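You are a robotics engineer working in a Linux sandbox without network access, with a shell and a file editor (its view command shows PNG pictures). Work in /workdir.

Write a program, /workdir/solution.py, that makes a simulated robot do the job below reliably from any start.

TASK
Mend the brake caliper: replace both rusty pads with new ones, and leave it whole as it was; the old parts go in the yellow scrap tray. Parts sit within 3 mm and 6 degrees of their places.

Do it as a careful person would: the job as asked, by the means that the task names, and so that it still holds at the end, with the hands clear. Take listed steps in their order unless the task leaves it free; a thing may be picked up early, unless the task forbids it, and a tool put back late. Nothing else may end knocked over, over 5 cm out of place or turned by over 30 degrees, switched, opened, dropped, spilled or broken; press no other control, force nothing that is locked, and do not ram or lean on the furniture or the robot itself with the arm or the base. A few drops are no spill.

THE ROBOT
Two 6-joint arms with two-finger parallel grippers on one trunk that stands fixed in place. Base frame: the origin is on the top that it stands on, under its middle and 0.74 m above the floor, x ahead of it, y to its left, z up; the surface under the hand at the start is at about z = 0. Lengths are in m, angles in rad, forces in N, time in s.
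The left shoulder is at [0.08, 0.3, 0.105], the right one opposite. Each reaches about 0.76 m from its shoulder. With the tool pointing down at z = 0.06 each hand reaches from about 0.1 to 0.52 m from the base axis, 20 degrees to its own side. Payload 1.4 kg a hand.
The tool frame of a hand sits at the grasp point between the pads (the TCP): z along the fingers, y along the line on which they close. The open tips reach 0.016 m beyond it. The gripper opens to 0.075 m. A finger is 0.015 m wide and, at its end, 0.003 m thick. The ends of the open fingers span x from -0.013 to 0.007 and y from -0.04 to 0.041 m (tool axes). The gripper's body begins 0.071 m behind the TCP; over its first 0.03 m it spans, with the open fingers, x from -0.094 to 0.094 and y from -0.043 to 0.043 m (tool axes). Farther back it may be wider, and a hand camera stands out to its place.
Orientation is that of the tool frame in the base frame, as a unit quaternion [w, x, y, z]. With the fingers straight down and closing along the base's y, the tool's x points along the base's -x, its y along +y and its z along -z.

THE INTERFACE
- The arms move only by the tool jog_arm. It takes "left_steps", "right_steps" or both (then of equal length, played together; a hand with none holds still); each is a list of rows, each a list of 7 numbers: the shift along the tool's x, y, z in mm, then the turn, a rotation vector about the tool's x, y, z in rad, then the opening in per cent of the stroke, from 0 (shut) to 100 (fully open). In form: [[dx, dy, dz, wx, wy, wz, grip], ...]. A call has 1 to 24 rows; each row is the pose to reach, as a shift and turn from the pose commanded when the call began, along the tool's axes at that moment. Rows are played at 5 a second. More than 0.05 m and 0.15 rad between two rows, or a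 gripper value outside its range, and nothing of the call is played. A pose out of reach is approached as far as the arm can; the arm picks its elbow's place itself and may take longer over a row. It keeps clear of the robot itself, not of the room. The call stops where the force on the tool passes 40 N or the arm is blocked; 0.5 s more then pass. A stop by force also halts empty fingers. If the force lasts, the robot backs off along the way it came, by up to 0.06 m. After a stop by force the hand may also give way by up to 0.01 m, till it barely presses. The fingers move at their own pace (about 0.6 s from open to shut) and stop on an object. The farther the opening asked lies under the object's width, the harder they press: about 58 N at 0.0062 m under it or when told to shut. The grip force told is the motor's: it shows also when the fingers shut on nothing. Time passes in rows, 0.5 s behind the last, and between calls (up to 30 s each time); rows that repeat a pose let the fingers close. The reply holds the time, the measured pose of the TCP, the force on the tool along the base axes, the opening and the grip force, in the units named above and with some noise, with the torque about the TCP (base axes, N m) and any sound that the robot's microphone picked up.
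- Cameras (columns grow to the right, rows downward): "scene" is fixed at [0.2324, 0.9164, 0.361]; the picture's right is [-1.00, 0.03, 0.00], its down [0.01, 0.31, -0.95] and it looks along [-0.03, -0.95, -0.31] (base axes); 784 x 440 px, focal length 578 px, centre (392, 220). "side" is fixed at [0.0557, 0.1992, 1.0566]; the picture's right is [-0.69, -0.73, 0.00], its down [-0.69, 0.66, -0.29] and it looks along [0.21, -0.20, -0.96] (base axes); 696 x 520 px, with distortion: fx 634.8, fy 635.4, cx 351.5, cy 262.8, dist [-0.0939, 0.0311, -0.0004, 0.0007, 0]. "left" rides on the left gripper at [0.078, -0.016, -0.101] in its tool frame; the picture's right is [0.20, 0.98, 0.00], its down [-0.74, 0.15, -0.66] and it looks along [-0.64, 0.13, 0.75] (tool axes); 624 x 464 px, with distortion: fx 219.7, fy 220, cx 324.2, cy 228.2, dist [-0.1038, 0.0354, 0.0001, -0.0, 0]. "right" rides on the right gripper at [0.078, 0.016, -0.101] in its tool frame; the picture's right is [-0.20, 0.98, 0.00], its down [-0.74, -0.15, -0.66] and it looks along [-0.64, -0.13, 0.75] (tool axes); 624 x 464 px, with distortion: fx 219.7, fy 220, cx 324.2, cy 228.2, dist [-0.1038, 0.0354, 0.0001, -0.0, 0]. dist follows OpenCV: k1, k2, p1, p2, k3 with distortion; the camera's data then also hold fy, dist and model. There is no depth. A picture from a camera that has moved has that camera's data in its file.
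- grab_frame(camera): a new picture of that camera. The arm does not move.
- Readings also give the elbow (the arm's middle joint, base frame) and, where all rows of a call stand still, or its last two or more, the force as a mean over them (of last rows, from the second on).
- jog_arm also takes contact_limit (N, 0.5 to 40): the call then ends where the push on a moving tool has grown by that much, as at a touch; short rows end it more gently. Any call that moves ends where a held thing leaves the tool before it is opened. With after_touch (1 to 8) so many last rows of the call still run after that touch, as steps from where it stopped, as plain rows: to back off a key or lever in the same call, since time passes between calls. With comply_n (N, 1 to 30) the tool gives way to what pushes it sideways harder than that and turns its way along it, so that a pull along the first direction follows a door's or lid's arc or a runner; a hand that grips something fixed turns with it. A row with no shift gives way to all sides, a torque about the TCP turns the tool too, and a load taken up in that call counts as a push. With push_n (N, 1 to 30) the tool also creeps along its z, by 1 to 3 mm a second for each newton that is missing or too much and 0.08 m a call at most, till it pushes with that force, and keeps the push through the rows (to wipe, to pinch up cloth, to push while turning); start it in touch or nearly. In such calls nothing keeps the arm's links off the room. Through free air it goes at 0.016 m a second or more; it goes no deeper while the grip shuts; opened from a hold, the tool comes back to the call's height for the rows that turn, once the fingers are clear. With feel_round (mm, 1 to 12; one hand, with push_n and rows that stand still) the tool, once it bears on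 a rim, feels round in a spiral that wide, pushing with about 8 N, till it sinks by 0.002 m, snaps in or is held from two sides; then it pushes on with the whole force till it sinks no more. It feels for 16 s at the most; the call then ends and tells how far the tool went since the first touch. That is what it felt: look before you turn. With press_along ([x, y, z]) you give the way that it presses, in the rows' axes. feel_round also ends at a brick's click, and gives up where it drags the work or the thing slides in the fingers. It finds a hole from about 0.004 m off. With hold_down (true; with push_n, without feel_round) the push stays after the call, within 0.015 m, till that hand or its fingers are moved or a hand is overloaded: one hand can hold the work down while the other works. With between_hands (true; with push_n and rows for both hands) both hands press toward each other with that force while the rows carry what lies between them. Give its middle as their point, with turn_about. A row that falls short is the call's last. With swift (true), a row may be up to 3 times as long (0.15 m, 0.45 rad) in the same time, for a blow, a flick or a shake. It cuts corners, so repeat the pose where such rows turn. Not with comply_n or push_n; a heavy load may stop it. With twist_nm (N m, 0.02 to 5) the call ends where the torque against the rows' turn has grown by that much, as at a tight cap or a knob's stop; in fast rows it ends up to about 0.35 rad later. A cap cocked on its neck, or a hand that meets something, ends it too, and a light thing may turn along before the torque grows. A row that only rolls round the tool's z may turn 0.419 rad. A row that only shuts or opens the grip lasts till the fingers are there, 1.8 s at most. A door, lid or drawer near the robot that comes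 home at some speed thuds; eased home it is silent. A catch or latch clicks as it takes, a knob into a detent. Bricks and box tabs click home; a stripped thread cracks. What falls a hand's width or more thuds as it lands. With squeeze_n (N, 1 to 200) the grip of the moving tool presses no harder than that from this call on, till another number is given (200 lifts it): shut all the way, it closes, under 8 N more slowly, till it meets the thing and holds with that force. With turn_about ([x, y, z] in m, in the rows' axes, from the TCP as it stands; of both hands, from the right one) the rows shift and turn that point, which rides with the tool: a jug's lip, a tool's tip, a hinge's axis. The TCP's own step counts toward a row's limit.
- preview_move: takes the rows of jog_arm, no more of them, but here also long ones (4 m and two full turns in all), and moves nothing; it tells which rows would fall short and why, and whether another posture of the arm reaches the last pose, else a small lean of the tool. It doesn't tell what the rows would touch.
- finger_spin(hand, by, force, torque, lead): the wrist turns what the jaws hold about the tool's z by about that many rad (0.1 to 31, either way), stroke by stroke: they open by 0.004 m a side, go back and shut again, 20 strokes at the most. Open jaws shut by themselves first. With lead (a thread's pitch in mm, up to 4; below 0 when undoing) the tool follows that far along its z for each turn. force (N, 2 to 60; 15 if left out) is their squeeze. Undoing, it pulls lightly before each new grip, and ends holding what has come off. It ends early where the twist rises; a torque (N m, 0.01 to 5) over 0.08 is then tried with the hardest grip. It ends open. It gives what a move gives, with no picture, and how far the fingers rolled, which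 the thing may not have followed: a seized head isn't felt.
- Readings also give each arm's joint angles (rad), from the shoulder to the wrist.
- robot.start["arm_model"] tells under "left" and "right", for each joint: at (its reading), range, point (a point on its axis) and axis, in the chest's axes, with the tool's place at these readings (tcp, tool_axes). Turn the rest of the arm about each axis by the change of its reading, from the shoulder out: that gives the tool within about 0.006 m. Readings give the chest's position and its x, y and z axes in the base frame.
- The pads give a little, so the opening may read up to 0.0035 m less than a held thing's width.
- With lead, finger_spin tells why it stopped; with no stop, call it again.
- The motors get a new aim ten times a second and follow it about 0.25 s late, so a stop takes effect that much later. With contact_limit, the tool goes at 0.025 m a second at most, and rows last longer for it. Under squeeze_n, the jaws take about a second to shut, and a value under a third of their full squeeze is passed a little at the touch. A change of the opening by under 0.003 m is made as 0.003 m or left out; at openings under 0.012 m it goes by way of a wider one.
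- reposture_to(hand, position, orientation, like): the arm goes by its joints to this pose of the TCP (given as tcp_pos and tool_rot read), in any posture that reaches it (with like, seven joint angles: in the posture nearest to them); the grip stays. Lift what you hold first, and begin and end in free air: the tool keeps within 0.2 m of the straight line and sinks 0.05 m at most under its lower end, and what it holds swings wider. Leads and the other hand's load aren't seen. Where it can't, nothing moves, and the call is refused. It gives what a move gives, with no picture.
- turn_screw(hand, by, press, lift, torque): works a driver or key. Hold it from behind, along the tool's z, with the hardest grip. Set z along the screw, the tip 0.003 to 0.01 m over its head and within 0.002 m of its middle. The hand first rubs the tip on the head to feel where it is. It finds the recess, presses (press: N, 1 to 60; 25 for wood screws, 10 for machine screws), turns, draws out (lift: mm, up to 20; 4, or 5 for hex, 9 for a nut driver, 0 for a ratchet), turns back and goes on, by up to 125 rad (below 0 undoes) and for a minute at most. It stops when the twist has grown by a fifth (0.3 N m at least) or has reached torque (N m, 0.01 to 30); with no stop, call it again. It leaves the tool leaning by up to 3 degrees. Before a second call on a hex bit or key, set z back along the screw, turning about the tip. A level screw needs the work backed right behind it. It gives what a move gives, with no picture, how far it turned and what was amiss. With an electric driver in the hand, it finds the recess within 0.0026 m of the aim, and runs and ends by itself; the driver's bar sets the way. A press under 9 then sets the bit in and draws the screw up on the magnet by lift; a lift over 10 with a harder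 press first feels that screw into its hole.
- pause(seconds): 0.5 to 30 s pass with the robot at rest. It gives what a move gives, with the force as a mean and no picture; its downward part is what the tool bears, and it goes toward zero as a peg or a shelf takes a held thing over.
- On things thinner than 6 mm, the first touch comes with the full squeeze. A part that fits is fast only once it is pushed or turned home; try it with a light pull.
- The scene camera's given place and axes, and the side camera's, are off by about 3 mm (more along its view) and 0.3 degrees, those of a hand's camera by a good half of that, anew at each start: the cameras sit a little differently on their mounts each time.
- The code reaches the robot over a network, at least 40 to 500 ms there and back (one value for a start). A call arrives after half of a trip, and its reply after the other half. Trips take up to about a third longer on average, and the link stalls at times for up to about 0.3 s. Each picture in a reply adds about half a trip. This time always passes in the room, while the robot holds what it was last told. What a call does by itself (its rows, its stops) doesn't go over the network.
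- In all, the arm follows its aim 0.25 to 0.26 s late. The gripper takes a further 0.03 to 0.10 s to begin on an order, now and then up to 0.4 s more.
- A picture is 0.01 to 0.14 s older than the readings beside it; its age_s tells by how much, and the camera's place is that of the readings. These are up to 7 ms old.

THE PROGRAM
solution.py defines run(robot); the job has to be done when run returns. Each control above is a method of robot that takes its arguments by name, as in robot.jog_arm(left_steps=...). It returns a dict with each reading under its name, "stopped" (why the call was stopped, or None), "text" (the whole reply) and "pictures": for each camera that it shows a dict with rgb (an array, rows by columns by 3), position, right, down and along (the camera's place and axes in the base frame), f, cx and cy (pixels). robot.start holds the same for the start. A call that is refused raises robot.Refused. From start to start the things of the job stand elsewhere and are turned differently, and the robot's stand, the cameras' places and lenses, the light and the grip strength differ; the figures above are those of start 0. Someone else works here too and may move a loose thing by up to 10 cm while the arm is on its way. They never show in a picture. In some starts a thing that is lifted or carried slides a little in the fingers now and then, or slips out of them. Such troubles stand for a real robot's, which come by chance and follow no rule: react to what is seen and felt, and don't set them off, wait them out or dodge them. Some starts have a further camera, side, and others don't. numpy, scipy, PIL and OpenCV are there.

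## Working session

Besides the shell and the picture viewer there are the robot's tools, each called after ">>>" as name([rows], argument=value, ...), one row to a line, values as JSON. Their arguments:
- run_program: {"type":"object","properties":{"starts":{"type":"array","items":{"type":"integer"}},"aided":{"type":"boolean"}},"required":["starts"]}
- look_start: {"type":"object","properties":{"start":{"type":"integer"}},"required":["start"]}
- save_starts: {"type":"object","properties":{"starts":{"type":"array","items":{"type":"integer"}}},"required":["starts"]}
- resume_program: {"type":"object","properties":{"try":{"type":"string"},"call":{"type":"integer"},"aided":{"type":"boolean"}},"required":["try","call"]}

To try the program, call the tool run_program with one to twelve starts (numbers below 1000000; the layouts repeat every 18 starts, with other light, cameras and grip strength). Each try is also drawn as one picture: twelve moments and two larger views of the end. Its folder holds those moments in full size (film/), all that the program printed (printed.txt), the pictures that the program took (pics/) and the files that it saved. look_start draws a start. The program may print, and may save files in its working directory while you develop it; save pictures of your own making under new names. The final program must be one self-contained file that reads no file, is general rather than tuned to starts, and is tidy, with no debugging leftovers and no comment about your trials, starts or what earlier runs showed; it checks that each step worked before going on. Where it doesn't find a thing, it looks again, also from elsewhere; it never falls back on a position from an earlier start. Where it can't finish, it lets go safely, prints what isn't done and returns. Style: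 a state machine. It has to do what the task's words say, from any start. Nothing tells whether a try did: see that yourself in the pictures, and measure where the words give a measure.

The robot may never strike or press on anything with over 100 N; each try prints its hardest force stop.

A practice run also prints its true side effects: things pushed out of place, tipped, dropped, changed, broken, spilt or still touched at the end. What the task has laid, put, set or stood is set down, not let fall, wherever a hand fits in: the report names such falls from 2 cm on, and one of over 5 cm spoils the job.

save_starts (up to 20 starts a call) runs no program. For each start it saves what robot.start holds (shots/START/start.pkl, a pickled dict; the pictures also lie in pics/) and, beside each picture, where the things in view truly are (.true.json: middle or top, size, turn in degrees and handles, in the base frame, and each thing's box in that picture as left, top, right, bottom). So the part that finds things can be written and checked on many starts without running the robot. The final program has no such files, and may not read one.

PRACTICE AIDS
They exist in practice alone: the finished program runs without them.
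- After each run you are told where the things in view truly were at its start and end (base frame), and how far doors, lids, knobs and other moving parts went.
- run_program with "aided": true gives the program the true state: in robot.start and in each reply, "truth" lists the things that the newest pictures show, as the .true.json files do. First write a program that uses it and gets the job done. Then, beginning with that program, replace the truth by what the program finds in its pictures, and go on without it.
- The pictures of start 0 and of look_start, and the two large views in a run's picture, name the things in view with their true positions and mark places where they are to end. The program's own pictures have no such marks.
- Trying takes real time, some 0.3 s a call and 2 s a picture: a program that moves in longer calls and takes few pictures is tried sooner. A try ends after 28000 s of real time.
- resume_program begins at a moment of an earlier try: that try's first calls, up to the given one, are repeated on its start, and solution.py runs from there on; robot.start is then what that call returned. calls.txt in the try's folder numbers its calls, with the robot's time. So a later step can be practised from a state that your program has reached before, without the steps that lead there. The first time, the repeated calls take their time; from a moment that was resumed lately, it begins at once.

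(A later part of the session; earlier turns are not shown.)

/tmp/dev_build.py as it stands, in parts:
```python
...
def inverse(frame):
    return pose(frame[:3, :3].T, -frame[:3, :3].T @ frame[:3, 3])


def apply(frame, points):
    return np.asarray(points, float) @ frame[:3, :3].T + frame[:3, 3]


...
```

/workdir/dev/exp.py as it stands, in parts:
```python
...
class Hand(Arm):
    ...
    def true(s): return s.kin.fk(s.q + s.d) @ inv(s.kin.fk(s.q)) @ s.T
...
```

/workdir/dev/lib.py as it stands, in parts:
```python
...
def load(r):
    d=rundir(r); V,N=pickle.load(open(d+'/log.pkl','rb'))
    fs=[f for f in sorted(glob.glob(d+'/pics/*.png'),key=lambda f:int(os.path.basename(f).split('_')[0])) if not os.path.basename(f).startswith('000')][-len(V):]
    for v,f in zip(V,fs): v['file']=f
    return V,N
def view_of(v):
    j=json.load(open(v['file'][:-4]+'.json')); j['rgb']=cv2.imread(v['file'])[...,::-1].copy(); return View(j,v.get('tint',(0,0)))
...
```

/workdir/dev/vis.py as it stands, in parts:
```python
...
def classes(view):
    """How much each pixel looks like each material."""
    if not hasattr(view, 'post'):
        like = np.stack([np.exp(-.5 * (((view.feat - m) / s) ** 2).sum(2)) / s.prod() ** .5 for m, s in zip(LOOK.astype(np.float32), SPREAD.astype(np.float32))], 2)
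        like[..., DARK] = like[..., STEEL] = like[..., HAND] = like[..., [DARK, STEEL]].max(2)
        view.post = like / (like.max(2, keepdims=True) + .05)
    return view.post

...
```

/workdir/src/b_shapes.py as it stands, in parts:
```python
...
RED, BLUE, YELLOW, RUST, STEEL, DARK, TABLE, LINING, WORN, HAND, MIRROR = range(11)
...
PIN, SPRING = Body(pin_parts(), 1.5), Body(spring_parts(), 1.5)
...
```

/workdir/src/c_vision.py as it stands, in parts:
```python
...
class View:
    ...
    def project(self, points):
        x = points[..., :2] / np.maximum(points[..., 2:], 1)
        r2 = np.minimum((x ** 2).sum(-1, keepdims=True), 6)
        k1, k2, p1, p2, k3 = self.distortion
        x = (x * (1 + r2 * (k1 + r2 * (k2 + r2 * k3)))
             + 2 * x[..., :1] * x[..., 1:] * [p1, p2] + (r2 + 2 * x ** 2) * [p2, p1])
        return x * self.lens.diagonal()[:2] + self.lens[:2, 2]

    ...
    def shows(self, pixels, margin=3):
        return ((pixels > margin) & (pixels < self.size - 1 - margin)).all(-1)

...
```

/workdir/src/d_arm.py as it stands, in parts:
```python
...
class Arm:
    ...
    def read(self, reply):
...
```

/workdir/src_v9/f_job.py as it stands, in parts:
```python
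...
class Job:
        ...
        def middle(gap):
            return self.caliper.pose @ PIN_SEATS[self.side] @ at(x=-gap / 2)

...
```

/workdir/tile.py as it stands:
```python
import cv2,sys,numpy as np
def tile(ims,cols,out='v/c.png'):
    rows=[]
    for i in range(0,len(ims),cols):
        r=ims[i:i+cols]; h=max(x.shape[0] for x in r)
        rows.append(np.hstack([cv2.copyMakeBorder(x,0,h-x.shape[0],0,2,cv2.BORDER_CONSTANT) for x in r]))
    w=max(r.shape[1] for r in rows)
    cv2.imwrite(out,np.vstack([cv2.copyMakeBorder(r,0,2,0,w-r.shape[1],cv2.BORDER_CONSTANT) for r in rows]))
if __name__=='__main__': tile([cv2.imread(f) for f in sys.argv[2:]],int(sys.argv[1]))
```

```bash
cd /workdir; cat dev/lib.py; ls dev; ls runs | tail -20; cat dev/drop_spring.py; cat s.sh o.sh
```

```text
import os, sys, glob, json
sys.path.insert(0,'/workdir')
from tile import tile
exec(''.join(open(f).read() for f in sorted(glob.glob('/workdir/src/[a-z]_*.py'))).replace("OUT = open('out.txt', 'w')","OUT = sys.stdout"),globals())
def rundir(r): return sorted(glob.glob(f'/workdir/runs/{r}*'))[-1]
def load(r):
    d=rundir(r); V,N=pickle.load(open(d+'/log.pkl','rb'))
    fs=[f for f in sorted(glob.glob(d+'/pics/*.png'),key=lambda f:int(os.path.basename(f).split('_')[0])) if not os.path.basename(f).startswith('000')][-len(V):]
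    for v,f in zip(V,fs): v['file']=f
    return V,N
def view_of(v):
    j=json.load(open(v['file'][:-4]+'.json')); j['rgb']=cv2.imread(v['file'])[...,::-1].copy(); return View(j,v.get('tint',(0,0)))
def overlay(view,scene,others=(),box=None,scale=3,pad=25):
    im=cv2.resize((view.image[...,::-1]*255).astype(np.uint8),None,fx=scale,fy=scale,interpolation=cv2.INTER_CUBIC); allp=[]
    for n,(b,T) in enumerate(scene):
        e=visible_edges(view,b,T,list(others)); allp.append(np.clip(view.project(apply(T,b.corners)),0,view.size))
        if e is None: continue
        for p in (e[1]+.5)*scale-.5: cv2.circle(im,(int(round(p[0]*16)),int(round(p[1]*16))),14,[(0,255,0),(255,0,255),(255,255,0),(0,255,255),(0,0,255)][n%5],-1,cv2.LINE_AA,4)
    if box is None:
        p=np.vstack(allp); box=np.r_[np.maximum(p.min(0)-pad,0),p.max(0)+pad].astype(int)
    return im[box[1]*scale:box[3]*scale,box[0]*scale:box[2]*scale]
ba1.py
balls.py
base.py
c1.py
c2.py
col.py
cov.py
drop_spring.py
e1.py
e2.py
e3.py
e4.py
exp.py
fp.pkl
g1.py
g2.py
joint.py
lay.pkl
lib.py
m1.py
m2.py
m3.py
mock.py
models.py
p003.pkl
par.pkl
par2.pkl
pins_only.py
plan.py
pops.py
reach.py
refit.py
s1.py
sl.py
t1.py
t2.py
t3.py
t4.py
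t5.py
t6.py
t7.py
t8.py
t9.py
u1.py
vis.py
w1.py
w2.py
w3.py
w4.py
w5.py
w6.py
x1.py
x2.py
x3.py
x4.py
y_test.py
041_start209
042_start300
042_start301
042_start302
042_start303
042_start304
042_start305
042_start306
042_start307
042_start308
042_start309
042_start310
042_start311
043_start304
044_start200
044_start202
044_start204
044_start205
044_start209
044_start213


# practice harness: carry the spring to and fro and open the fingers on the way
RNG = []
_travel = Arm.travel
def travel(self, goal, height=CRUISE):
    if self.load and JOB[0].part is JOB[0].spring and JOB[0].armed:
        JOB[0].armed = False
        route = self.route(goal, height); k = RNG[0].integers(1, max(len(route) - 2, 2))
        self.send(route[:k], 32., .14)
        log('##### DROP', show(offset(inverse(JOB[0].caliper.pose) @ JOB[0].spring.pose, np.eye(4))))
        opening, self.load = self.load + 14, None
        self.set_opening(opening)
        log('##### LANDED', true_things(JOB[0], 'pad spring'))
        JOB[0].patience = 10
        raise Trouble('dropped')
    _travel(self, goal, height)
Arm.travel = travel
JOB = []
class DropJob(Job):
    phase, armed = 0, True
    def steps(self):
        if not JOB: JOB.append(self); RNG.append(np.random.default_rng(int(abs(self.holder.pose[0, 3] * 1000))))
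        goal = 'seated' if self.phase % 2 else 'table'
        if self.spring.place == goal and self.phase < PHASES:
            log('##### PHASE DONE', self.phase); self.phase += 1; self.armed = True; self.patience = 10
            return self.steps()
        if self.phase >= PHASES: return []
        return [(self.pins, 'parked', self.draw_pin), ({0: self.spring}, goal, self.seat_spring if self.phase % 2 else self.set_down)]
Job0, Job = Job, DropJob
PHASES = 8
for d in /workdir/runs/$1*; do echo "=== $d"; grep -E "$2^#####|^found|TROUBLE|TEXT|CAUGHT|RESYNC|^SLID|^cpu|^fitted|^spring" $d/out.txt | uniq | cut -c1-170 | head -${3:-40}; done
cat $(ls -d /workdir/runs/$1* | tail -1)/out.txt
```

```bash
cd /workdir; cat > dev/h1.py <<'EOF'
exec(open('/workdir/dev/lib.py').read())
r=sys.argv[1]; V,N=load(r)
def heatmap(view,camera,size,material,mid):
    pitch=4
    x, y = np.meshgrid(np.arange(60, 540, pitch), np.arange(-480, 540, pitch))
    points = apply(inverse(camera), np.c_[x.ravel(), y.ravel(), np.full(x.size, mid)])
    pixels = view.project(points)
    heat = np.zeros(len(points), np.float32)
    seen = np.flatnonzero(view.shows(pixels) & (points[:, 2] > 30))
    heat[seen] = view.classes[pixels[seen, 1].astype(int), pixels[seen, 0].astype(int), material]
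    h=np.where(heat > .3, heat, 0).reshape(x.shape)
    a=cv2.GaussianBlur(h, (0, 0), size / pitch / 4)
    b=cv2.GaussianBlur(h, (0, 0), size / pitch)
    return h,a,b
ims=[]
for k in map(int,sys.argv[2:]):
    v=V[k]; view=view_of(v)
    h,a,b=heatmap(view,v['camera'],SPRING.radius,STEEL,SPRING.middle[2])
    row=[cv2.resize((view.image[...,::-1]*255).astype(np.uint8),(340,255))]
    for m in (h,a,b,np.clip(a-b,0,1),np.clip(a*(1-1.3*b),0,1)):
        row.append(cv2.cvtColor((np.clip(m,0,1)*255).astype(np.uint8),cv2.COLOR_GRAY2BGR))
    ims.append(np.hstack(row))
cv2.imwrite('/workdir/v/c.png',cv2.resize(np.vstack(ims),None,fx=1.5,fy=1.5))
EOF
python dev/h1.py 044_start202 51 52 53; grep -n -A40 "DROP" runs/044_start202/out.txt | tail -70 | cut -c1-200
```

```text
151:##### DROP [-30.4 -72.2 116.1 1.8 0.7 11.5]
152-##### LANDED [([-137, -269, 6], 15.0, 0)]
153-TROUBLE dropped [([-137, -269, 6], 15.0, 0)]
154-== regroup spring 0 249.9
155-== look_for spring 0 249.9
156-  #29 n53 caliper q0.76 n784 l0.73 [-0.0 -0.5 0.1 -0.1 -0.0 0.1] 
157-  #29 n54 holder q0.80 n450 l0.16 [-0.8 -0.1 -0.5 0.1 0.1 -0.0] 
158-discover spring [(0.98, array([226., 194.,  13.]), 70), (0.92, array([232., 194.,  13.]), 80), (0.9, array([247., 188.,   0.]), 110)]
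159-   guess ajar False q0.31 n54 l0.00 [259. 105.  89.] [-0.02 -0.01  1.  ]
160-   guess ajar False q0.18 n30 l0.00 [258.  98.  89.] [-0.02 -0.02  1.  ]
161-   guess ajar False q0.25 n46 l0.00 [258.  98.  90.] [-0.02 -0.17  0.99]
162-   guess ajar False q0.21 n47 l0.00 [258.  97.  91.] [-0.01 -0.31  0.95]
163-   guess ajar False q0.19 n30 l0.00 [258.  95.  88.] [-0.01 -0.01  1.  ]
164-   guess ajar False q0.24 n53 l0.00 [258.  94.  90.] [-0.01 -0.18  0.98]
165-   guess ajar False q0.23 n43 l0.00 [258.  93.  91.] [-0.02 -0.32  0.95]
166-   guess ajar False q0.18 n35 l0.00 [258. 107.  89.] [-0.02  0.02  1.  ]
167-   guess ajar False q0.23 n45 l0.00 [258. 107.  90.] [-0.01  0.17  0.99]
168-   guess ajar False q0.22 n43 l0.00 [258. 108.  91.] [-0.    0.32  0.95]
169-   guess ajar False q0.22 n37 l0.00 [258. 112.  89.] [-0.02  0.01  1.  ]
170-   guess ajar False q0.13 n29 l0.00 [258. 112.  90.] [-0.02  0.16  0.99]
171-   guess ajar False q0.16 n41 l0.00 [258. 113.  91.] [-0.02  0.32  0.95]
172-   guess table False q0.05 n2 l0.73 [225. 191.   6.] [-0. -0. -1.]
173-   guess table False q0.17 n8 l0.78 [234. 195.   6.] [ 0.  0. -1.]
174-   guess table False q0.30 n18 l0.66 [246. 188.   7.] [-0.  0.  1.]
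175-   guess table False q0.00 n0 l0.50 [247. 188.   7.] [-0.  0.  1.]
176-   guess table False q0.22 n20 l0.78 [254. 189.   7.] [0. 0. 1.]
177-  #30 n55 tray q0.83 n233 l0.95 [-0.4 -1.5 -0.5 -0.1 0.1 -0.1] 
178-  #30 n56 caliper q0.78 n822 l0.80 [0.4 2.3 -1.5 0.2 0.1 0.1] 
179-discover spring [(0.68, array([417., 339.,  13.]), 70), (0.68, array([421., 339.,  13.]), 70), (0.65, array([421., 339.,  13.]), 80)]
180-   guess ajar False q0.29 n49 l0.00 [258. 105.  88.] [-0.02 -0.    1.  ]
181-   guess ajar False q0.27 n61 l0.00 [258. 100.  89.] [-0.02 -0.    1.  ]
182-   guess ajar False q0.26 n70 l0.00 [258. 100.  89.] [-0.01 -0.18  0.98]
183-   guess ajar False q0.35 n63 l0.00 [258.  99.  91.] [-0.01 -0.3   0.96]
184-   guess ajar False q0.24 n45 l0.00 [258.  97.  88.] [-0.01 -0.02  1.  ]
185-   guess ajar False q0.16 n59 l0.00 [258.  95.  90.] [-0.01 -0.17  0.99]
186-   guess ajar False q0.23 n53 l0.00 [258.  95.  91.] [-0.01 -0.31  0.95]
187-   guess ajar False q0.33 n47 l0.00 [257. 108.  89.] [-0.01  0.02  1.  ]
188-   guess ajar False q0.40 n53 l0.00 [257. 110.  89.] [-0.01  0.17  0.99]
189-   guess ajar False q0.13 n33 l0.00 [257. 110.  91.] [0.   0.31 0.95]
190-   guess ajar False q0.22 n46 l0.00 [258. 113.  88.] [-0.02  0.02  1.  ]
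191-   guess ajar False q0.35 n62 l0.00 [257. 114.  89.] [-0.01  0.16  0.99]
```

View /workdir/v/c.png

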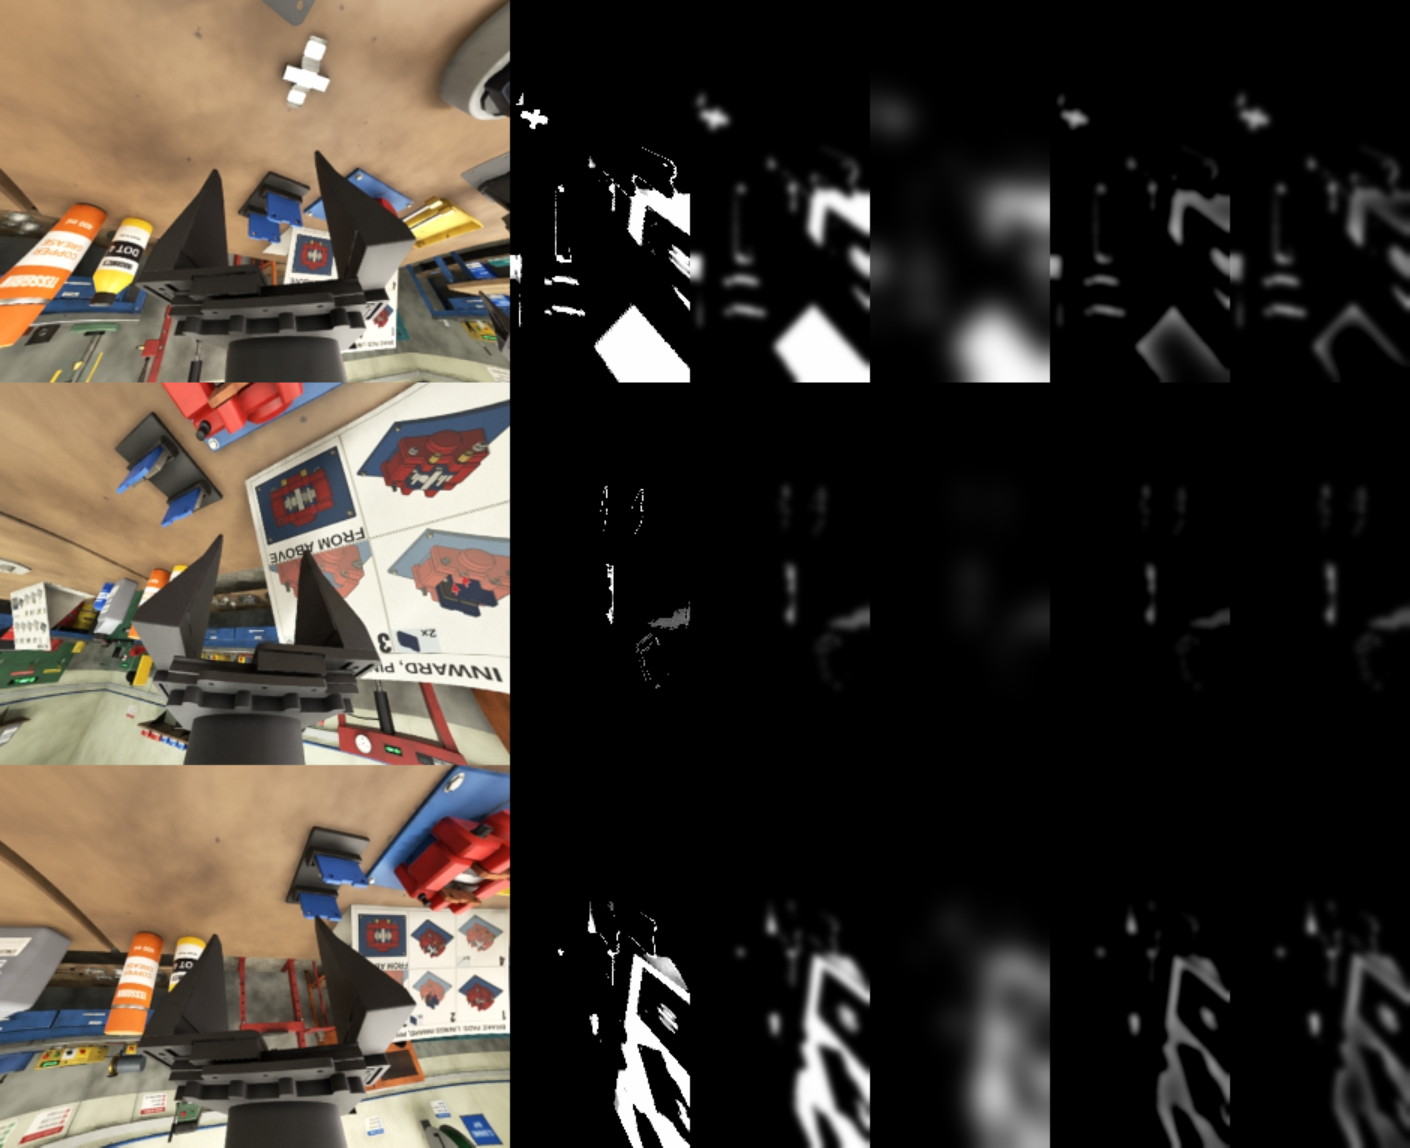

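```bash
cd /workdir; python - <<'EOF'
import json,glob
for s in range(18):
    fs=glob.glob(f'shots/{s}/pics/*.true.json')
    th={}
    for f in fs:
        j=json.load(open(f)); 
        for t in (j['things'] if isinstance(j,dict) else j):
            th.setdefault(t['name'],t)
    if s==0: print(list(th)); print([th[k] for k in th if 'card' in k or 'leaf' in k or 'sheet' in k])
    print(s,[(k[:12],[round(x*1000) for x in (t.get('centre') or t.get('top'))[:2]]) for k,t in th.items() if not any(w in k for w in ('rusty','new blue','pin'))])
EOF
cat dev/mock.py | head -80; cat dev/m1.py dev/m3.py
```

```text
['new blue pad', 'pad spring', 'pad pin', 'rusty pad', 'scrap', 'yellow scrap tray', 'brake fluid bottle', 'copper grease can', 'leaflet', 'pad holder', 'brake pad box']
[{'name': 'leaflet', 'centre': [0.531, 0.02, 0.133], 'size': [0.42, 0.193, 0.265], 'yaw': -105.0, 'tilt': 0, 'foot_top_z': [0.0, 0.265], 'box': [63, 24, 371, 282]}]
0 [('pad spring', [310, 50]), ('scrap', [270, 305]), ('yellow scrap', [270, 305]), ('brake fluid ', [630, -370]), ('copper greas', [620, -470]), ('leaflet', [531, 20]), ('pad holder', [178, -78]), ('brake pad bo', [620, 540])]
1 [('pad spring', [360, 100]), ('scrap', [320, 355]), ('yellow scrap', [320, 355]), ('leaflet', [550, 222]), ('pad holder', [241, -105]), ('brake fluid ', [680, -320]), ('copper greas', [670, -420]), ('brake pad bo', [670, 590]), ('engine oil b', [670, -650])]
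2 [('pad spring', [360, -50]), ('scrap', [320, 205]), ('pad holder', [393, -261]), ('yellow scrap', [320, 205]), ('leaflet', [595, 104]), ('brake pad bo', [670, 440]), ('brake fluid ', [680, -470]), ('copper greas', [670, -570])]
3 [('pad spring', [310, -50]), ('scrap', [270, 205]), ('pad holder', [365, -307]), ('yellow scrap', [270, 205]), ('brake pad bo', [620, 440]), ('brake fluid ', [630, -470]), ('leaflet', [528, 17]), ('copper greas', [620, -570])]
4 [('pad spring', [260, 100]), ('scrap', [220, 355]), ('yellow scrap', [220, 355]), ('leaflet', [464, 237]), ('brake fluid ', [580, -320]), ('copper greas', [570, -420]), ('pad holder', [336, -81]), ('engine oil b', [570, -650]), ('brake pad bo', [570, 590])]
5 [('pad spring', [360, 100]), ('scrap', [320, 355]), ('yellow scrap', [320, 355]), ('pad holder', [328, -138]), ('leaflet', [572, 160]), ('brake fluid ', [680, -320]), ('copper greas', [670, -420]), ('brake pad bo', [670, 590]), ('engine oil b', [670, -650])]
6 [('pad spring', [360, 100]), ('scrap', [320, 355]), ('yellow scrap', [320, 355]), ('pad holder', [282, -156]), ('leaflet', [631, 219]), ('brake fluid ', [680, -320]), ('copper greas', [670, -420]), ('brake pad bo', [670, 590]), ('engine oil b', [670, -650])]
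7 [('pad spring', [360, 150]), ('scrap', [320, 405]), ('yellow scrap', [320, 405]), ('leaflet', [608, 173]), ('copper greas', [670, -370]), ('brake fluid ', [680, -270]), ('pad holder', [197, -61]), ('engine oil b', [670, -600]), ('brake pad bo', [670, 640])]
8 [('pad spring', [260, 100]), ('scrap', [220, 355]), ('yellow scrap', [220, 355]), ('brake fluid ', [580, -320]), ('copper greas', [570, -420]), ('leaflet', [471, 99]), ('pad holder', [159, -99]), ('engine oil b', [570, -650]), ('brake pad bo', [570, 590])]
9 [('pad spring', [260, 50]), ('scrap', [220, 305]), ('pad holder', [346, -208]), ('leaflet', [484, 130]), ('brake fluid ', [580, -370]), ('yellow scrap', [220, 305]), ('copper greas', [570, -470]), ('brake pad bo', [570, 540]), ('engine oil b', [570, -700])]
10 [('pad spring', [260, 100]), ('scrap', [220, 355]), ('leaflet', [466, 250]), ('yellow scrap', [220, 355]), ('brake fluid ', [580, -320]), ('copper greas', [570, -420]), ('pad holder', [147, -54]), ('engine oil b', [570, -650]), ('brake pad bo', [570, 590])]
11 [('pad spring', [310, 50]), ('scrap', [270, 305]), ('yellow scrap', [270, 305]), ('leaflet', [545, 166]), ('brake fluid ', [630, -370]), ('pad holder', [230, -136]), ('copper greas', [620, -470]), ('brake pad bo', [620, 540])]
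12 [('pad spring', [310, 50]), ('scrap', [270, 305]), ('yellow scrap', [270, 305]), ('pad holder', [331, -149]), ('brake fluid ', [630, -370]), ('copper greas', [620, -470]), ('leaflet', [574, 51]), ('brake pad bo', [620, 540])]
13 [('pad spring', [360, 100]), ('scrap', [320, 355]), ('yellow scrap', [320, 355]), ('leaflet', [572, 194]), ('brake fluid ', [680, -320]), ('copper greas', [670, -420]), ('pad holder', [217, -89]), ('brake pad bo', [670, 590]), ('engine oil b', [670, -650])]
14 [('pad spring', [360, 50]), ('scrap', [320, 305]), ('yellow scrap', [320, 305]), ('pad holder', [348, -175]), ('leaflet', [579, 148]), ('brake fluid ', [680, -370]), ('copper greas', [670, -470]), ('brake pad bo', [670, 540])]
15 [('pad spring', [360, 150]), ('scrap', [320, 405]), ('yellow scrap', [320, 405]), ('leaflet', [559, 136]), ('pad holder', [312, -106]), ('copper greas', [670, -370]), ('brake fluid ', [680, -270]), ('engine oil b', [670, -600]), ('brake pad bo', [670, 640])]
16 [('pad spring', [360, 150]), ('scrap', [320, 405]), ('yellow scrap', [320, 405]), ('leaflet', [581, 305]), ('pad holder', [385, -78]), ('copper greas', [670, -370]), ('brake fluid ', [680, -270]), ('engine oil b', [670, -600]), ('brake pad bo', [670, 640])]
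17 [('pad spring', [310, 0]), ('scrap', [270, 255]), ('yellow scrap', [270, 255]), ('pad holder', [300, -201]), ('brake fluid ', [630, -420]), ('brake pad bo', [620, 490]), ('copper greas', [620, -520]), ('leaflet', [549, 14])]
# offline stand-in for the robot: ideal arms, pictures rendered from the program's own shapes. Finds logic errors only.
exec(open('/workdir/dev/lib.py').read().replace('"OUT = sys.stdout"','"OUT = open(\'/tmp/mock_%d.txt\' % os.getpid(), \'w\')"'))
RGB={RED:(190,45,40),BLUE:(55,95,165),YELLOW:(215,190,65),RUST:(135,78,42),STEEL:(200,200,196),DARK:(62,62,60),TABLE:(165,134,104),LINING:(105,94,78),WORN:(52,40,30),HAND:(55,55,53),MIRROR:(190,190,186)}
RGB=np.array([RGB[k] for k in range(11)],np.float32)
class Mock:
    class Refused(Exception): pass
    def __init__(s,k,events=()):
        s.start=pickle.load(open(f'/workdir/shots/{k%18}/start.pkl','rb')); s.events=list(events); s.calls=0; s.clock=0; s.pics=0
        c,h,psi,_,_=pickle.load(open('/workdir/dev/lay.pkl','rb'))[k%18]
        C=s.C=at(*np.array(c)*1000); H=at(*np.array(h)*1000,yaw=psi)
        s.T={'caliper':[CALIPER,C],'tray':[TRAY,at(-40,255)@C],'holder':[HOLDER,H],'spring':[SPRING,C@SPRING_SEAT]}
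        for d in SIGNS: s.T.update({f'pin{d}':[PIN,C@PIN_SEATS[d]],f'old{d}':[OLD_PAD,C@PAD_SEATS[d]],f'new{d}':[NEW_PAD,H@HOLDER_SEATS[d]]})
        s.arms={n:Arm(s,n,Belief()) for n in ('left','right')}; s.held={}; s.R={k:v for k,v in s.start.items()}
        for n,a in s.arms.items(): a.tool=a.command=a.reading; a.view=View(s.start['pictures'][n]); a.R=a.view.rays(np.stack(np.meshgrid(np.arange(624),np.arange(464)),-1))
    def reply(s,stop=None,heard=None):
        r=dict(s.R,stopped=stop,heard=heard,clock=round(s.clock,1),text='')
        for n,a in s.arms.items():
            q=Rotation.from_matrix(a.tool[:3,:3]).as_quat(); J=np.zeros(7); J[a.used]=a.solve(a.tool)
            r.update({n+'_tcp_pos':a.tool[:3,3]/1000,n+'_tool_rot':[q[3],*q[:3]],n+'_joint angles':J,n+'_grip_width':a.width/1000})
        return r
    def floor(s,name,F):
        B=s.T[name][0]; m=apply(F,B.middle); l=apply(inverse(s.C),m); low=apply(F,B.corners)[:,2].min()
        if abs(l[0])<25 and abs(l[1])<20: return (81.5 if B is SPRING else 30)-low
        t=apply(inverse(s.T['tray'][1]),m); h=apply(inverse(s.T['holder'][1]),m)
        return (4 if abs(t[0])<80 and abs(t[1])<100 else 10 if abs(h[0])<70 and abs(h[1])<45 else 0)-low
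    def settle(s,name):
        B,F=s.T[name]
        if B is PIN: return
        if B is SPRING and abs(F[2,2])<.95:
            m=apply(F,B.middle); F=at(m[0],m[1],0,yaw=yaw_of(F),roll=0 if F[2,2]>0 else 180)
        if B is not SPRING and F[2,2]<.9:
            up=F[2,0]>0; m=apply(F,B.middle); yaw=np.degrees(np.arctan2(F[1,1],F[0,1]))-90
            F=at(m[0],m[1],0,yaw=yaw,pitch=-90 if up else 90)@at(*-B.middle)
        s.T[name][1]=at(z=s.floor(name,F))@F
    def jog_arm(s,left_steps=None,right_steps=None,**o):
        n='left' if left_steps else 'right'; a=s.arms[n]; rows=left_steps or right_steps; s.calls+=1; base=a.command; heard=None
        assert 1<=len(rows)<=24; s.clock+=.2*len(rows)+.8
        for row in rows:
            T=base@pose(rotation(row[3:6]),row[:3]); assert distance(T,a.command)<50 and angle(T,a.command)<8.6,'row'; a.command=T
            if a.margin(T)<-25: print('far',n,a.margin(T))
            if n in s.held:
                name,rel=s.held[n]
                if name[:3]=='pin':
                    d=int(name[3:]); x=(inverse(s.C@PIN_SEATS[d])@T@rel)[0,3]
                    if x>0: heard='snap'
                    T=s.C@PIN_SEATS[d]@at(x=min(x,0))@inverse(rel)
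                else: T=at(z=max(0,s.floor(name,T@rel)))@T
                s.T[name][1]=T@rel
            a.tool=T; w=row[6]*.75
            for e in list(s.events):
                if e[0](s):
                    s.events.remove(e); was=n in s.held; e[1](s)
                    if was and n not in s.held: a.width=0; a.command=a.tool; return s.reply('the held thing left the tool')
            if n in s.held and w>a.width: s.settle(s.held.pop(n)[0])
            if n not in s.held:
                if w<1 and a.width>1:
                    for name,(B,F) in s.T.items():
                        if name in('caliper','tray','holder'): continue
                        ys=np.arange(-a.width/2,a.width/2,.25); P=np.array([(x,y,z) for y in ys for x in (-5,-2,1,4) for z in np.arange(2,15.1,.5)])
                        L=apply(inverse(F)@T,P); ins=(np.maximum.reduceat(B.planes[:,:3]@L.T+B.planes[:,3:],B.first)<0).any(0)
                        if ins.any(): y=P[ins,1]; w=np.ptp(y)+.25; s.T[name][1]=F=T@at(y=-(y.max()+y.min())/2)@inverse(T)@F; s.held[n]=(name,inverse(T)@F); break
                for d in SIGNS:
                    S=s.C@PIN_SEATS[d]; p=(inverse(S)@T)[:3,3]; x=-(inverse(S)@s.T[f'pin{d}'][1])[0,3]
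                    if abs(p[1])<14 and abs(p[2])<14 and 17.7-x<p[0]<17.7 and abs((inverse(S)@T)[0,1])>.9 and w+8>x: s.T[f'pin{d}'][1]=S@at(x=-w-8)
                a.width=w
        return s.reply(None,heard)
    def preview_move(s,**k):
        assert len(list(k.values())[0])<=24; return dict(text='every row is in reach')
    def grab_frame(s,camera):
        a=s.arms[camera]; cam=a.tool@a.mount; s.pics+=1
        sc=a.own_parts()+[(B,inverse(cam)@F) for B,F in s.T.values()]
        R=a.R.reshape(464,624,3)[:340].reshape(-1,3)
        d,m,f=cast(sc,R); shade=np.ones(len(f))
        for i,(B,F) in enumerate(sc):
            k=(f>=0)&(f//OWN_FACES==i); N=B.planes[f[k]%OWN_FACES,:3]@(cam@F)[:3,:3].T; shade[k]=.78+.25*N@[-.4,.3,.85]
        im=np.full((464,624,3),50,np.float32); im[:340]=(RGB[m]*shade[:,None]).reshape(340,624,3)
        im=np.clip(cv2.GaussianBlur(im,(0,0),.7)+np.random.randn(464,624,3)*1.5,0,255).astype(np.uint8)
        if os.environ.get('PICS'): cv2.imwrite(f'/tmp/m_{s.pics-1}.png',im[...,::-1])
        return dict(pictures={camera:dict(s.start['pictures'][camera],rgb=im)})
    def report(s):
exec(open('/workdir/dev/mock.py').read())
for k in sys.argv[1:]:
    OUT=open(f'/tmp/mock_L{k}.txt','w'); m=Mock(int(k)); run(m); print(k,end=': '); m.report(); sys.stdout.flush()
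exec(open('/workdir/dev/mock.py').read())
k=sys.argv[1]; OUT=open(f'/tmp/mock_E{k}.txt','w')
m=Mock(12); m.events=[(holding('spring',110),drop('spring',lambda s:at(170,-30,20,yaw=40,roll=180)))]
run(m); print(k,end=': '); m.report(); print('held at end',m.held.keys())
```

```bash
cd /workdir; grep -vE "^   guess|^  lower|^  slide|^  pry|^  #" runs/044_start209/out.txt | sed -n '/DROP/,$p' | cut -c1-190 | head -90; echo; grep -vE "^   guess|^  lower|^  slide|^  pry|^  #" runs/044_start213/out.txt | tail -50 | cut -c1-190
```

```text
##### DROP [-79.7 -44.4 114.5 1.3 0.1 7.1]
##### LANDED [([-165, -41, 6], -80.0, 180)]
TROUBLE dropped [([-165, -41, 6], -80.0, 180)]
== regroup spring 0 223.1
== look_for spring 0 224.3
discover spring [(0.75, array([153.,   6.,  13.]), 10), (0.75, array([153.,  16.,  -0.]), 10), (0.74, array([154.,   7.,  13.]), 10)]
found spring table [152.6 11.1 13.0 179.2 17.0 0.0] [([-165, -41, 6], -80.0, 180)]
##### PHASE DONE 0
== take spring 0 226.4
stopover left 7.21 4.51 2 4.51 38.1
grasp spring 19.8 [0.4 -0.1 -0.2 -0.0 -0.2 0.2]
    in hand [-0.1 -0.0 -0.7 0.4 0.9 -0.0] 19.8
== set_down spring 0 269.9
spot [131.87  87.37] -120.0 0.37
preview left [114.  98.  60.] 18 left hand would fall short: row 5, 6, 7, 8, 9, 10, 11, 12 (row 5: the arm would meet the robot's body; short by 0.003 m and 0.087 rad; another posture
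spot [140.  10.] 15.0 -1.0
##### DROP [-177.6 -40.4 131.3 -178.6 -21.3 -0.3]
##### LANDED [([-178, -37, 6], -77.0, 180)]
TROUBLE dropped [([-178, -37, 6], -77.0, 180)]
== regroup spring 0 274.4
== look_for spring 0 274.4
discover spring [(0.79, array([140.,  10.,  13.]), 10), (0.77, array([140.,  13.,  13.]), 20), (0.77, array([140.,  12.,  13.]), 10)]
found spring table [138.5 14.6 13.0 -178.6 -22.2 0.0] [([-178, -37, 6], -77.0, 180)]
== take spring 0 277.2
stopover left 6.45 4.51 2 4.51 38.1
grasp spring 19.8 [-0.8 -1.6 0.2 -0.5 0.1 -0.4]
    in hand [-0.1 0.0 -0.1 -0.0 0.2 -0.0] 19.8
== set_down spring 0 321.5
spot [131.87  87.37] -120.0 0.37
preview left [113.  98.  60.] 18 left hand would fall short: row 5, 6, 7, 8, 9, 10, 11, 12 (row 5: the arm would meet the robot's body; short by 0.007 m and 0.262 rad; another posture
spot [140.  10.] 30.0 -1.0
bare 1.0 0.99
== take spring 0 338.1
stopover left 7.18 4.51 2 4.51 38.1
TROUBLE the left hand was stopped: stopped in row 1 (left hand): the force on the tool passed its limit at 40 N (the readings are from after the stop); the commanded pose is now the measured
== regroup spring 0 368.3
== take spring 0 369.4
stopover left 7.21 4.51 2 4.51 38.1
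grasp spring 19.8 [-0.4 0.1 -0.9 -0.2 0.1 -0.4]
    in hand [-1.3 -0.1 -1.7 0.7 1.7 1.0] 19.8
== set_down spring 0 404.1
spot [131.87  87.37] -120.0 0.37
preview left [114.  98.  62.] 21 left hand would fall short: row 5, 6, 7, 8, 9, 10, 11, 12, 13, 14 (row 5: the arm would meet the robot's body; short by 0.002 m and 0.07 rad; another 
spot [140. -20.] 30.0 -1.0
bare 1.0 0.99
== take spring 0 420.8
stopover left 7.19 4.51 2 4.51 38.1
grasp spring 19.8 [-0.5 -0.3 -0.6 -0.2 0.2 -0.2]
    in hand [-0.2 -0.1 -1.7 0.4 1.6 0.3] 19.8
== set_down spring 0 454.5
spot [131.87  87.37] -120.0 0.37
preview left [115.  97.  61.] 21 left hand would fall short: row 5, 6, 7, 8, 9, 10, 11, 12, 13, 14 (row 5: the arm would meet the robot's body; short by 0.004 m and 0.105 rad; another
spot [140. -20.] 15.0 -1.0
bare 1.0 1.0
== take spring 0 470.8
stopover left 7.19 4.51 2 4.51 38.1
grasp spring 19.8 [0.3 0.5 -0.4 -0.1 -0.1 0.1]
    in hand [-0.2 -0.0 -0.3 0.0 1.0 0.1] 19.8
== set_down spring 0 502.5
spot [131.87  87.37] -120.0 0.37
preview left [113.  98.  60.] 18 left hand would fall short: row 5, 6, 7, 8, 9, 10, 11, 12 (row 5: the arm would meet the robot's body; short by 0.007 m and 0.192 rad; another posture
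spot [140. -20.] 30.0 -1.0
bare 1.0 1.0
== take spring 0 519.0
stopover left 7.2 4.51 2 4.51 38.1
grasp spring 19.8 [-0.7 -0.5 -0.7 -0.0 -0.0 -0.1]
    in hand [-0.2 -0.1 -1.5 0.9 4.5 0.8] 19.8
== set_down spring 0 546.5
spot [131.87  87.37] -120.0 0.37
preview left [115.  97.  61.] 22 left hand would fall short: row 6, 7, 8, 9, 10, 11, 12, 13, 14 (row 6: the arm would meet the robot's body; short by 0.011 m and 0.332 rad; another po
spot [140. -20.] 30.0 -1.0
bare 1.0 1.0
== take spring 0 562.7
stopover left 7.19 4.51 2 4.51 38.1
grasp spring 19.8 [-0.6 -1.0 -0.5 -0.2 0.2 -0.3]
    in hand [-0.3 -0.0 -1.4 0.3 1.2 0.2] 19.8
== set_down spring 0 593.9
spot [131.87  87.37] -120.0 0.37
preview left [114.  98.  61.] 21 left hand would fall short: row 5, 6, 7, 8, 9, 10, 11, 12, 13, 14 (row 5: the arm would meet the robot's body; short by 0.004 m and 0.105 rad; another
spot [140. -20.] 30.0 -1.0
bare 1.0 1.0
== take spring 0 610.1
stopover left 7.2 4.51 2 4.51 38.1
grasp spring 19.8 [0.8 -0.5 -0.5 -0.4 -0.0 0.2]
    in hand [-0.1 -0.0 -0.4 -0.1 1.0 0.2] 19.8
== set_down spring 0 638.6
spot [131.87  87.37] -120.0 0.37
preview left [114.  98.  60.] 21 left hand would fall short: row 5, 6, 7, 8, 9, 10, 11, 12, 13, 14 (row 5: the arm would meet the robot's body; short by 0.004 m and 0.105 rad; another
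spot [140. -20.] 15.0 -1.0
bare 1.0 1.0

== regroup spring 0 287.1
== take spring 0 288.1
stopover left 5.7 17.17 0 13.5 39.36
TROUBLE the hand does not get down to the spring [([-175, 170, 6], -53.0, 0)]
== regroup spring 0 297.9
== take spring 0 298.9
stopover left 2.67 18.21 0 15.34 39.36
preview left [173. 327.  20.] 10 left hand would fall short: row 9, 10 (row 9: the arm would meet the robot's body; short by 0.02 m and 0.0 rad; no clear posture reaches the last pose
stopover left 1.38 17.18 0 13.51 39.36
TROUBLE the hand does not get down to the spring [([-175, 170, 6], -53.0, 0)]
== regroup spring 0 309.0
== take spring 0 310.0
stopover left 2.25 18.21 0 15.35 39.36
preview left [173. 326.  20.] 10 left hand would fall short: row 9, 10 (row 9: the arm would meet the robot's body; short by 0.022 m and 0.0 rad; no clear posture reaches the last pos
stopover left 0.6 17.14 0 13.46 39.36
TROUBLE the hand does not get down to the spring [([-175, 170, 6], -53.0, 0)]
== regroup spring 0 320.4
== take spring 0 321.4
stopover left 2.37 18.21 0 15.35 39.38
preview left [173. 327.  20.] 10 left hand would fall short: row 9, 10 (row 9: the arm would meet the robot's body; short by 0.023 m and 0.0 rad; no clear posture reaches the last pos
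stopover left 0.35 17.15 0 13.48 39.38
TROUBLE the hand does not get down to the spring [([-175, 170, 6], -53.0, 0)]
== regroup spring 0 331.8
== take spring 0 332.8
stopover left 2.52 18.21 0 15.36 39.4
preview left [173. 327.  20.] 10 left hand would fall short: row 9, 10 (row 9: the arm would meet the robot's body; short by 0.023 m and 0.0 rad; no clear posture reaches the last pos
stopover left 0.23 17.14 0 13.46 39.4
TROUBLE the hand does not get down to the spring [([-175, 170, 6], -53.0, 0)]
== regroup spring 0 342.9
== take spring 0 344.0
stopover left 2.6 18.21 0 15.37 39.44
preview left [173. 326.  20.] 10 left hand would fall short: row 9, 10 (row 9: the arm would meet the robot's body; short by 0.02 m and 0.0 rad; no clear posture reaches the last pose
stopover left 0.16 17.13 0 13.46 39.44
TROUBLE the hand does not get down to the spring [([-175, 170, 6], -53.0, 0)]
== regroup spring 0 354.2
== take spring 0 355.3
stopover left 2.54 18.21 0 15.37 39.43
preview left [173. 326.  20.] 10 left hand would fall short: row 9, 10 (row 9: the arm would meet the robot's body; short by 0.023 m and 0.0 rad; no clear posture reaches the last pos
stopover left 0.12 17.11 0 13.44 39.43
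grasp spring 49.7 [-1.0 1.7 -0.0 0.6 0.2 -0.6]
SLID [-3  0 -2] 1.96
    in hand [-3.2 -0.2 0.1 0.0 -0.8 -0.4] 49.7
== unload spring 0 368.7
stopover left 25 17.14 0 13.27 39.41
== set_down spring 0 368.7
spot [200. 250.] 150.0 1.0
bare 0.45 0.98
== withdraw spring 0 387.0
== report spring 0 391.6
cpu 91.86 clock 391.6
```

```bash
cd /workdir; grep -vE "^   guess|^  lower|^  slide|^  pry|^  #" runs/044_start204/out.txt | sed -n '/DROP/,$p' | cut -c1-190 | tail -60
```

```text
TROUBLE there is no way to take the spring [([-81, 42, 13], 165.0, 12)]
== regroup spring 0 490.6
== look_for spring 0 490.6
discover spring [(1.0, array([288., 143.,  -0.]), 50), (0.98, array([288., 143.,  -0.]), 40), (0.81, array([278., 134.,   0.]), 60)]
found spring table [279.4 139.1 0.0 -0.0 0.0 70.9] [([-81, 42, 13], 165.0, 12)]
== take spring 0 505.8
TROUBLE there is no way to take the spring [([-81, 42, 13], 165.0, 12)]
== regroup spring 0 505.8
== look_for spring 0 505.8
discover spring [(0.96, array([284., 143.,  -0.]), 0), (0.95, array([281., 140.,  -0.]), 160), (0.83, array([277., 134.,  -0.]), 60)]
found spring table [279.3 138.5 0.0 -0.0 0.0 69.7] [([-81, 42, 13], 165.0, 12)]
== take spring 0 520.4
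TROUBLE there is no way to take the spring [([-81, 42, 13], 165.0, 12)]
== regroup spring 0 520.4
== look_for spring 0 520.4
discover spring [(0.93, array([284., 146.,   0.]), 30), (0.92, array([287., 149.,   0.]), 20), (0.82, array([277., 137.,   0.]), 60)]
found spring table [279.3 138.6 0.0 -0.0 0.0 70.3] [([-81, 42, 13], 165.0, 12)]
== take spring 0 534.8
TROUBLE there is no way to take the spring [([-81, 42, 13], 165.0, 12)]
== regroup spring 0 534.8
== look_for spring 0 534.8
discover spring [(1.0, array([288., 134.,  -0.]), 50), (0.97, array([288., 143.,  -0.]), 40), (0.83, array([278., 134.,  -0.]), 60)]
found spring table [279.7 138.5 0.0 -0.0 -0.0 69.7] [([-81, 42, 13], 165.0, 12)]
== take spring 0 547.4
TROUBLE there is no way to take the spring [([-81, 42, 13], 165.0, 12)]
== regroup spring 0 547.4
== look_for spring 0 547.4
discover spring [(0.97, array([288., 146.,  -0.]), 40), (0.97, array([288., 143.,  -0.]), 0), (0.86, array([277., 140.,  -0.]), 70)]
found spring table [278.9 139.0 0.0 -0.0 -0.0 69.6] [([-81, 42, 13], 165.0, 12)]
== take spring 0 559.0
TROUBLE there is no way to take the spring [([-81, 42, 13], 165.0, 12)]
== regroup spring 0 559.0
== look_for spring 0 559.0
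discover spring [(0.85, array([277., 141.,  -0.]), 70), (0.82, array([277., 135.,  -0.]), 60), (0.82, array([280., 144.,  -0.]), 80)]
found spring table [278.1 140.0 0.0 -0.0 -0.0 71.4] [([-81, 42, 13], 165.0, 12)]
== take spring 0 570.7
TROUBLE there is no way to take the spring [([-81, 42, 13], 165.0, 12)]
== regroup spring 0 570.7
== look_for spring 0 570.7
discover spring [(0.99, array([288., 145.,  -0.]), 40), (0.98, array([288., 148.,  -0.]), 30), (0.88, array([277., 140.,  -0.]), 70)]
found spring table [278.0 139.5 0.0 -0.0 -0.0 70.1] [([-81, 42, 13], 165.0, 12)]
== take spring 0 584.0
TROUBLE there is no way to take the spring [([-81, 42, 13], 165.0, 12)]
== regroup spring 0 584.0
== look_for spring 0 584.0
discover spring [(0.99, array([288., 145.,   0.]), 40), (0.99, array([288., 145.,   0.]), 30), (0.85, array([277., 141.,   0.]), 70)]
found spring fallen [273.1 143.9 8.7 1.2 -4.6 73.5] [([-81, 42, 13], 165.0, 12)]
== take spring 0 597.3
stopover left 10.17 18.21 0 16.74 47.78
grasp spring 13.8 [0.8 -0.2 0.0 -0.2 -0.2 0.0]
    in hand [0.5 -0.0 -1.2 0.0 0.9 0.0] 13.8
== unload spring 0 630.8
stopover left 25 12.43 0 12.0 40.5
== set_down spring 0 630.8
spot [185. 205.] 90.0 1.0
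SLID [-3  9 -7] 1.85
bare 0.42 0.94
== withdraw spring 0 649.9
== report spring 0 654.9
cpu 222.93 clock 654.9
```

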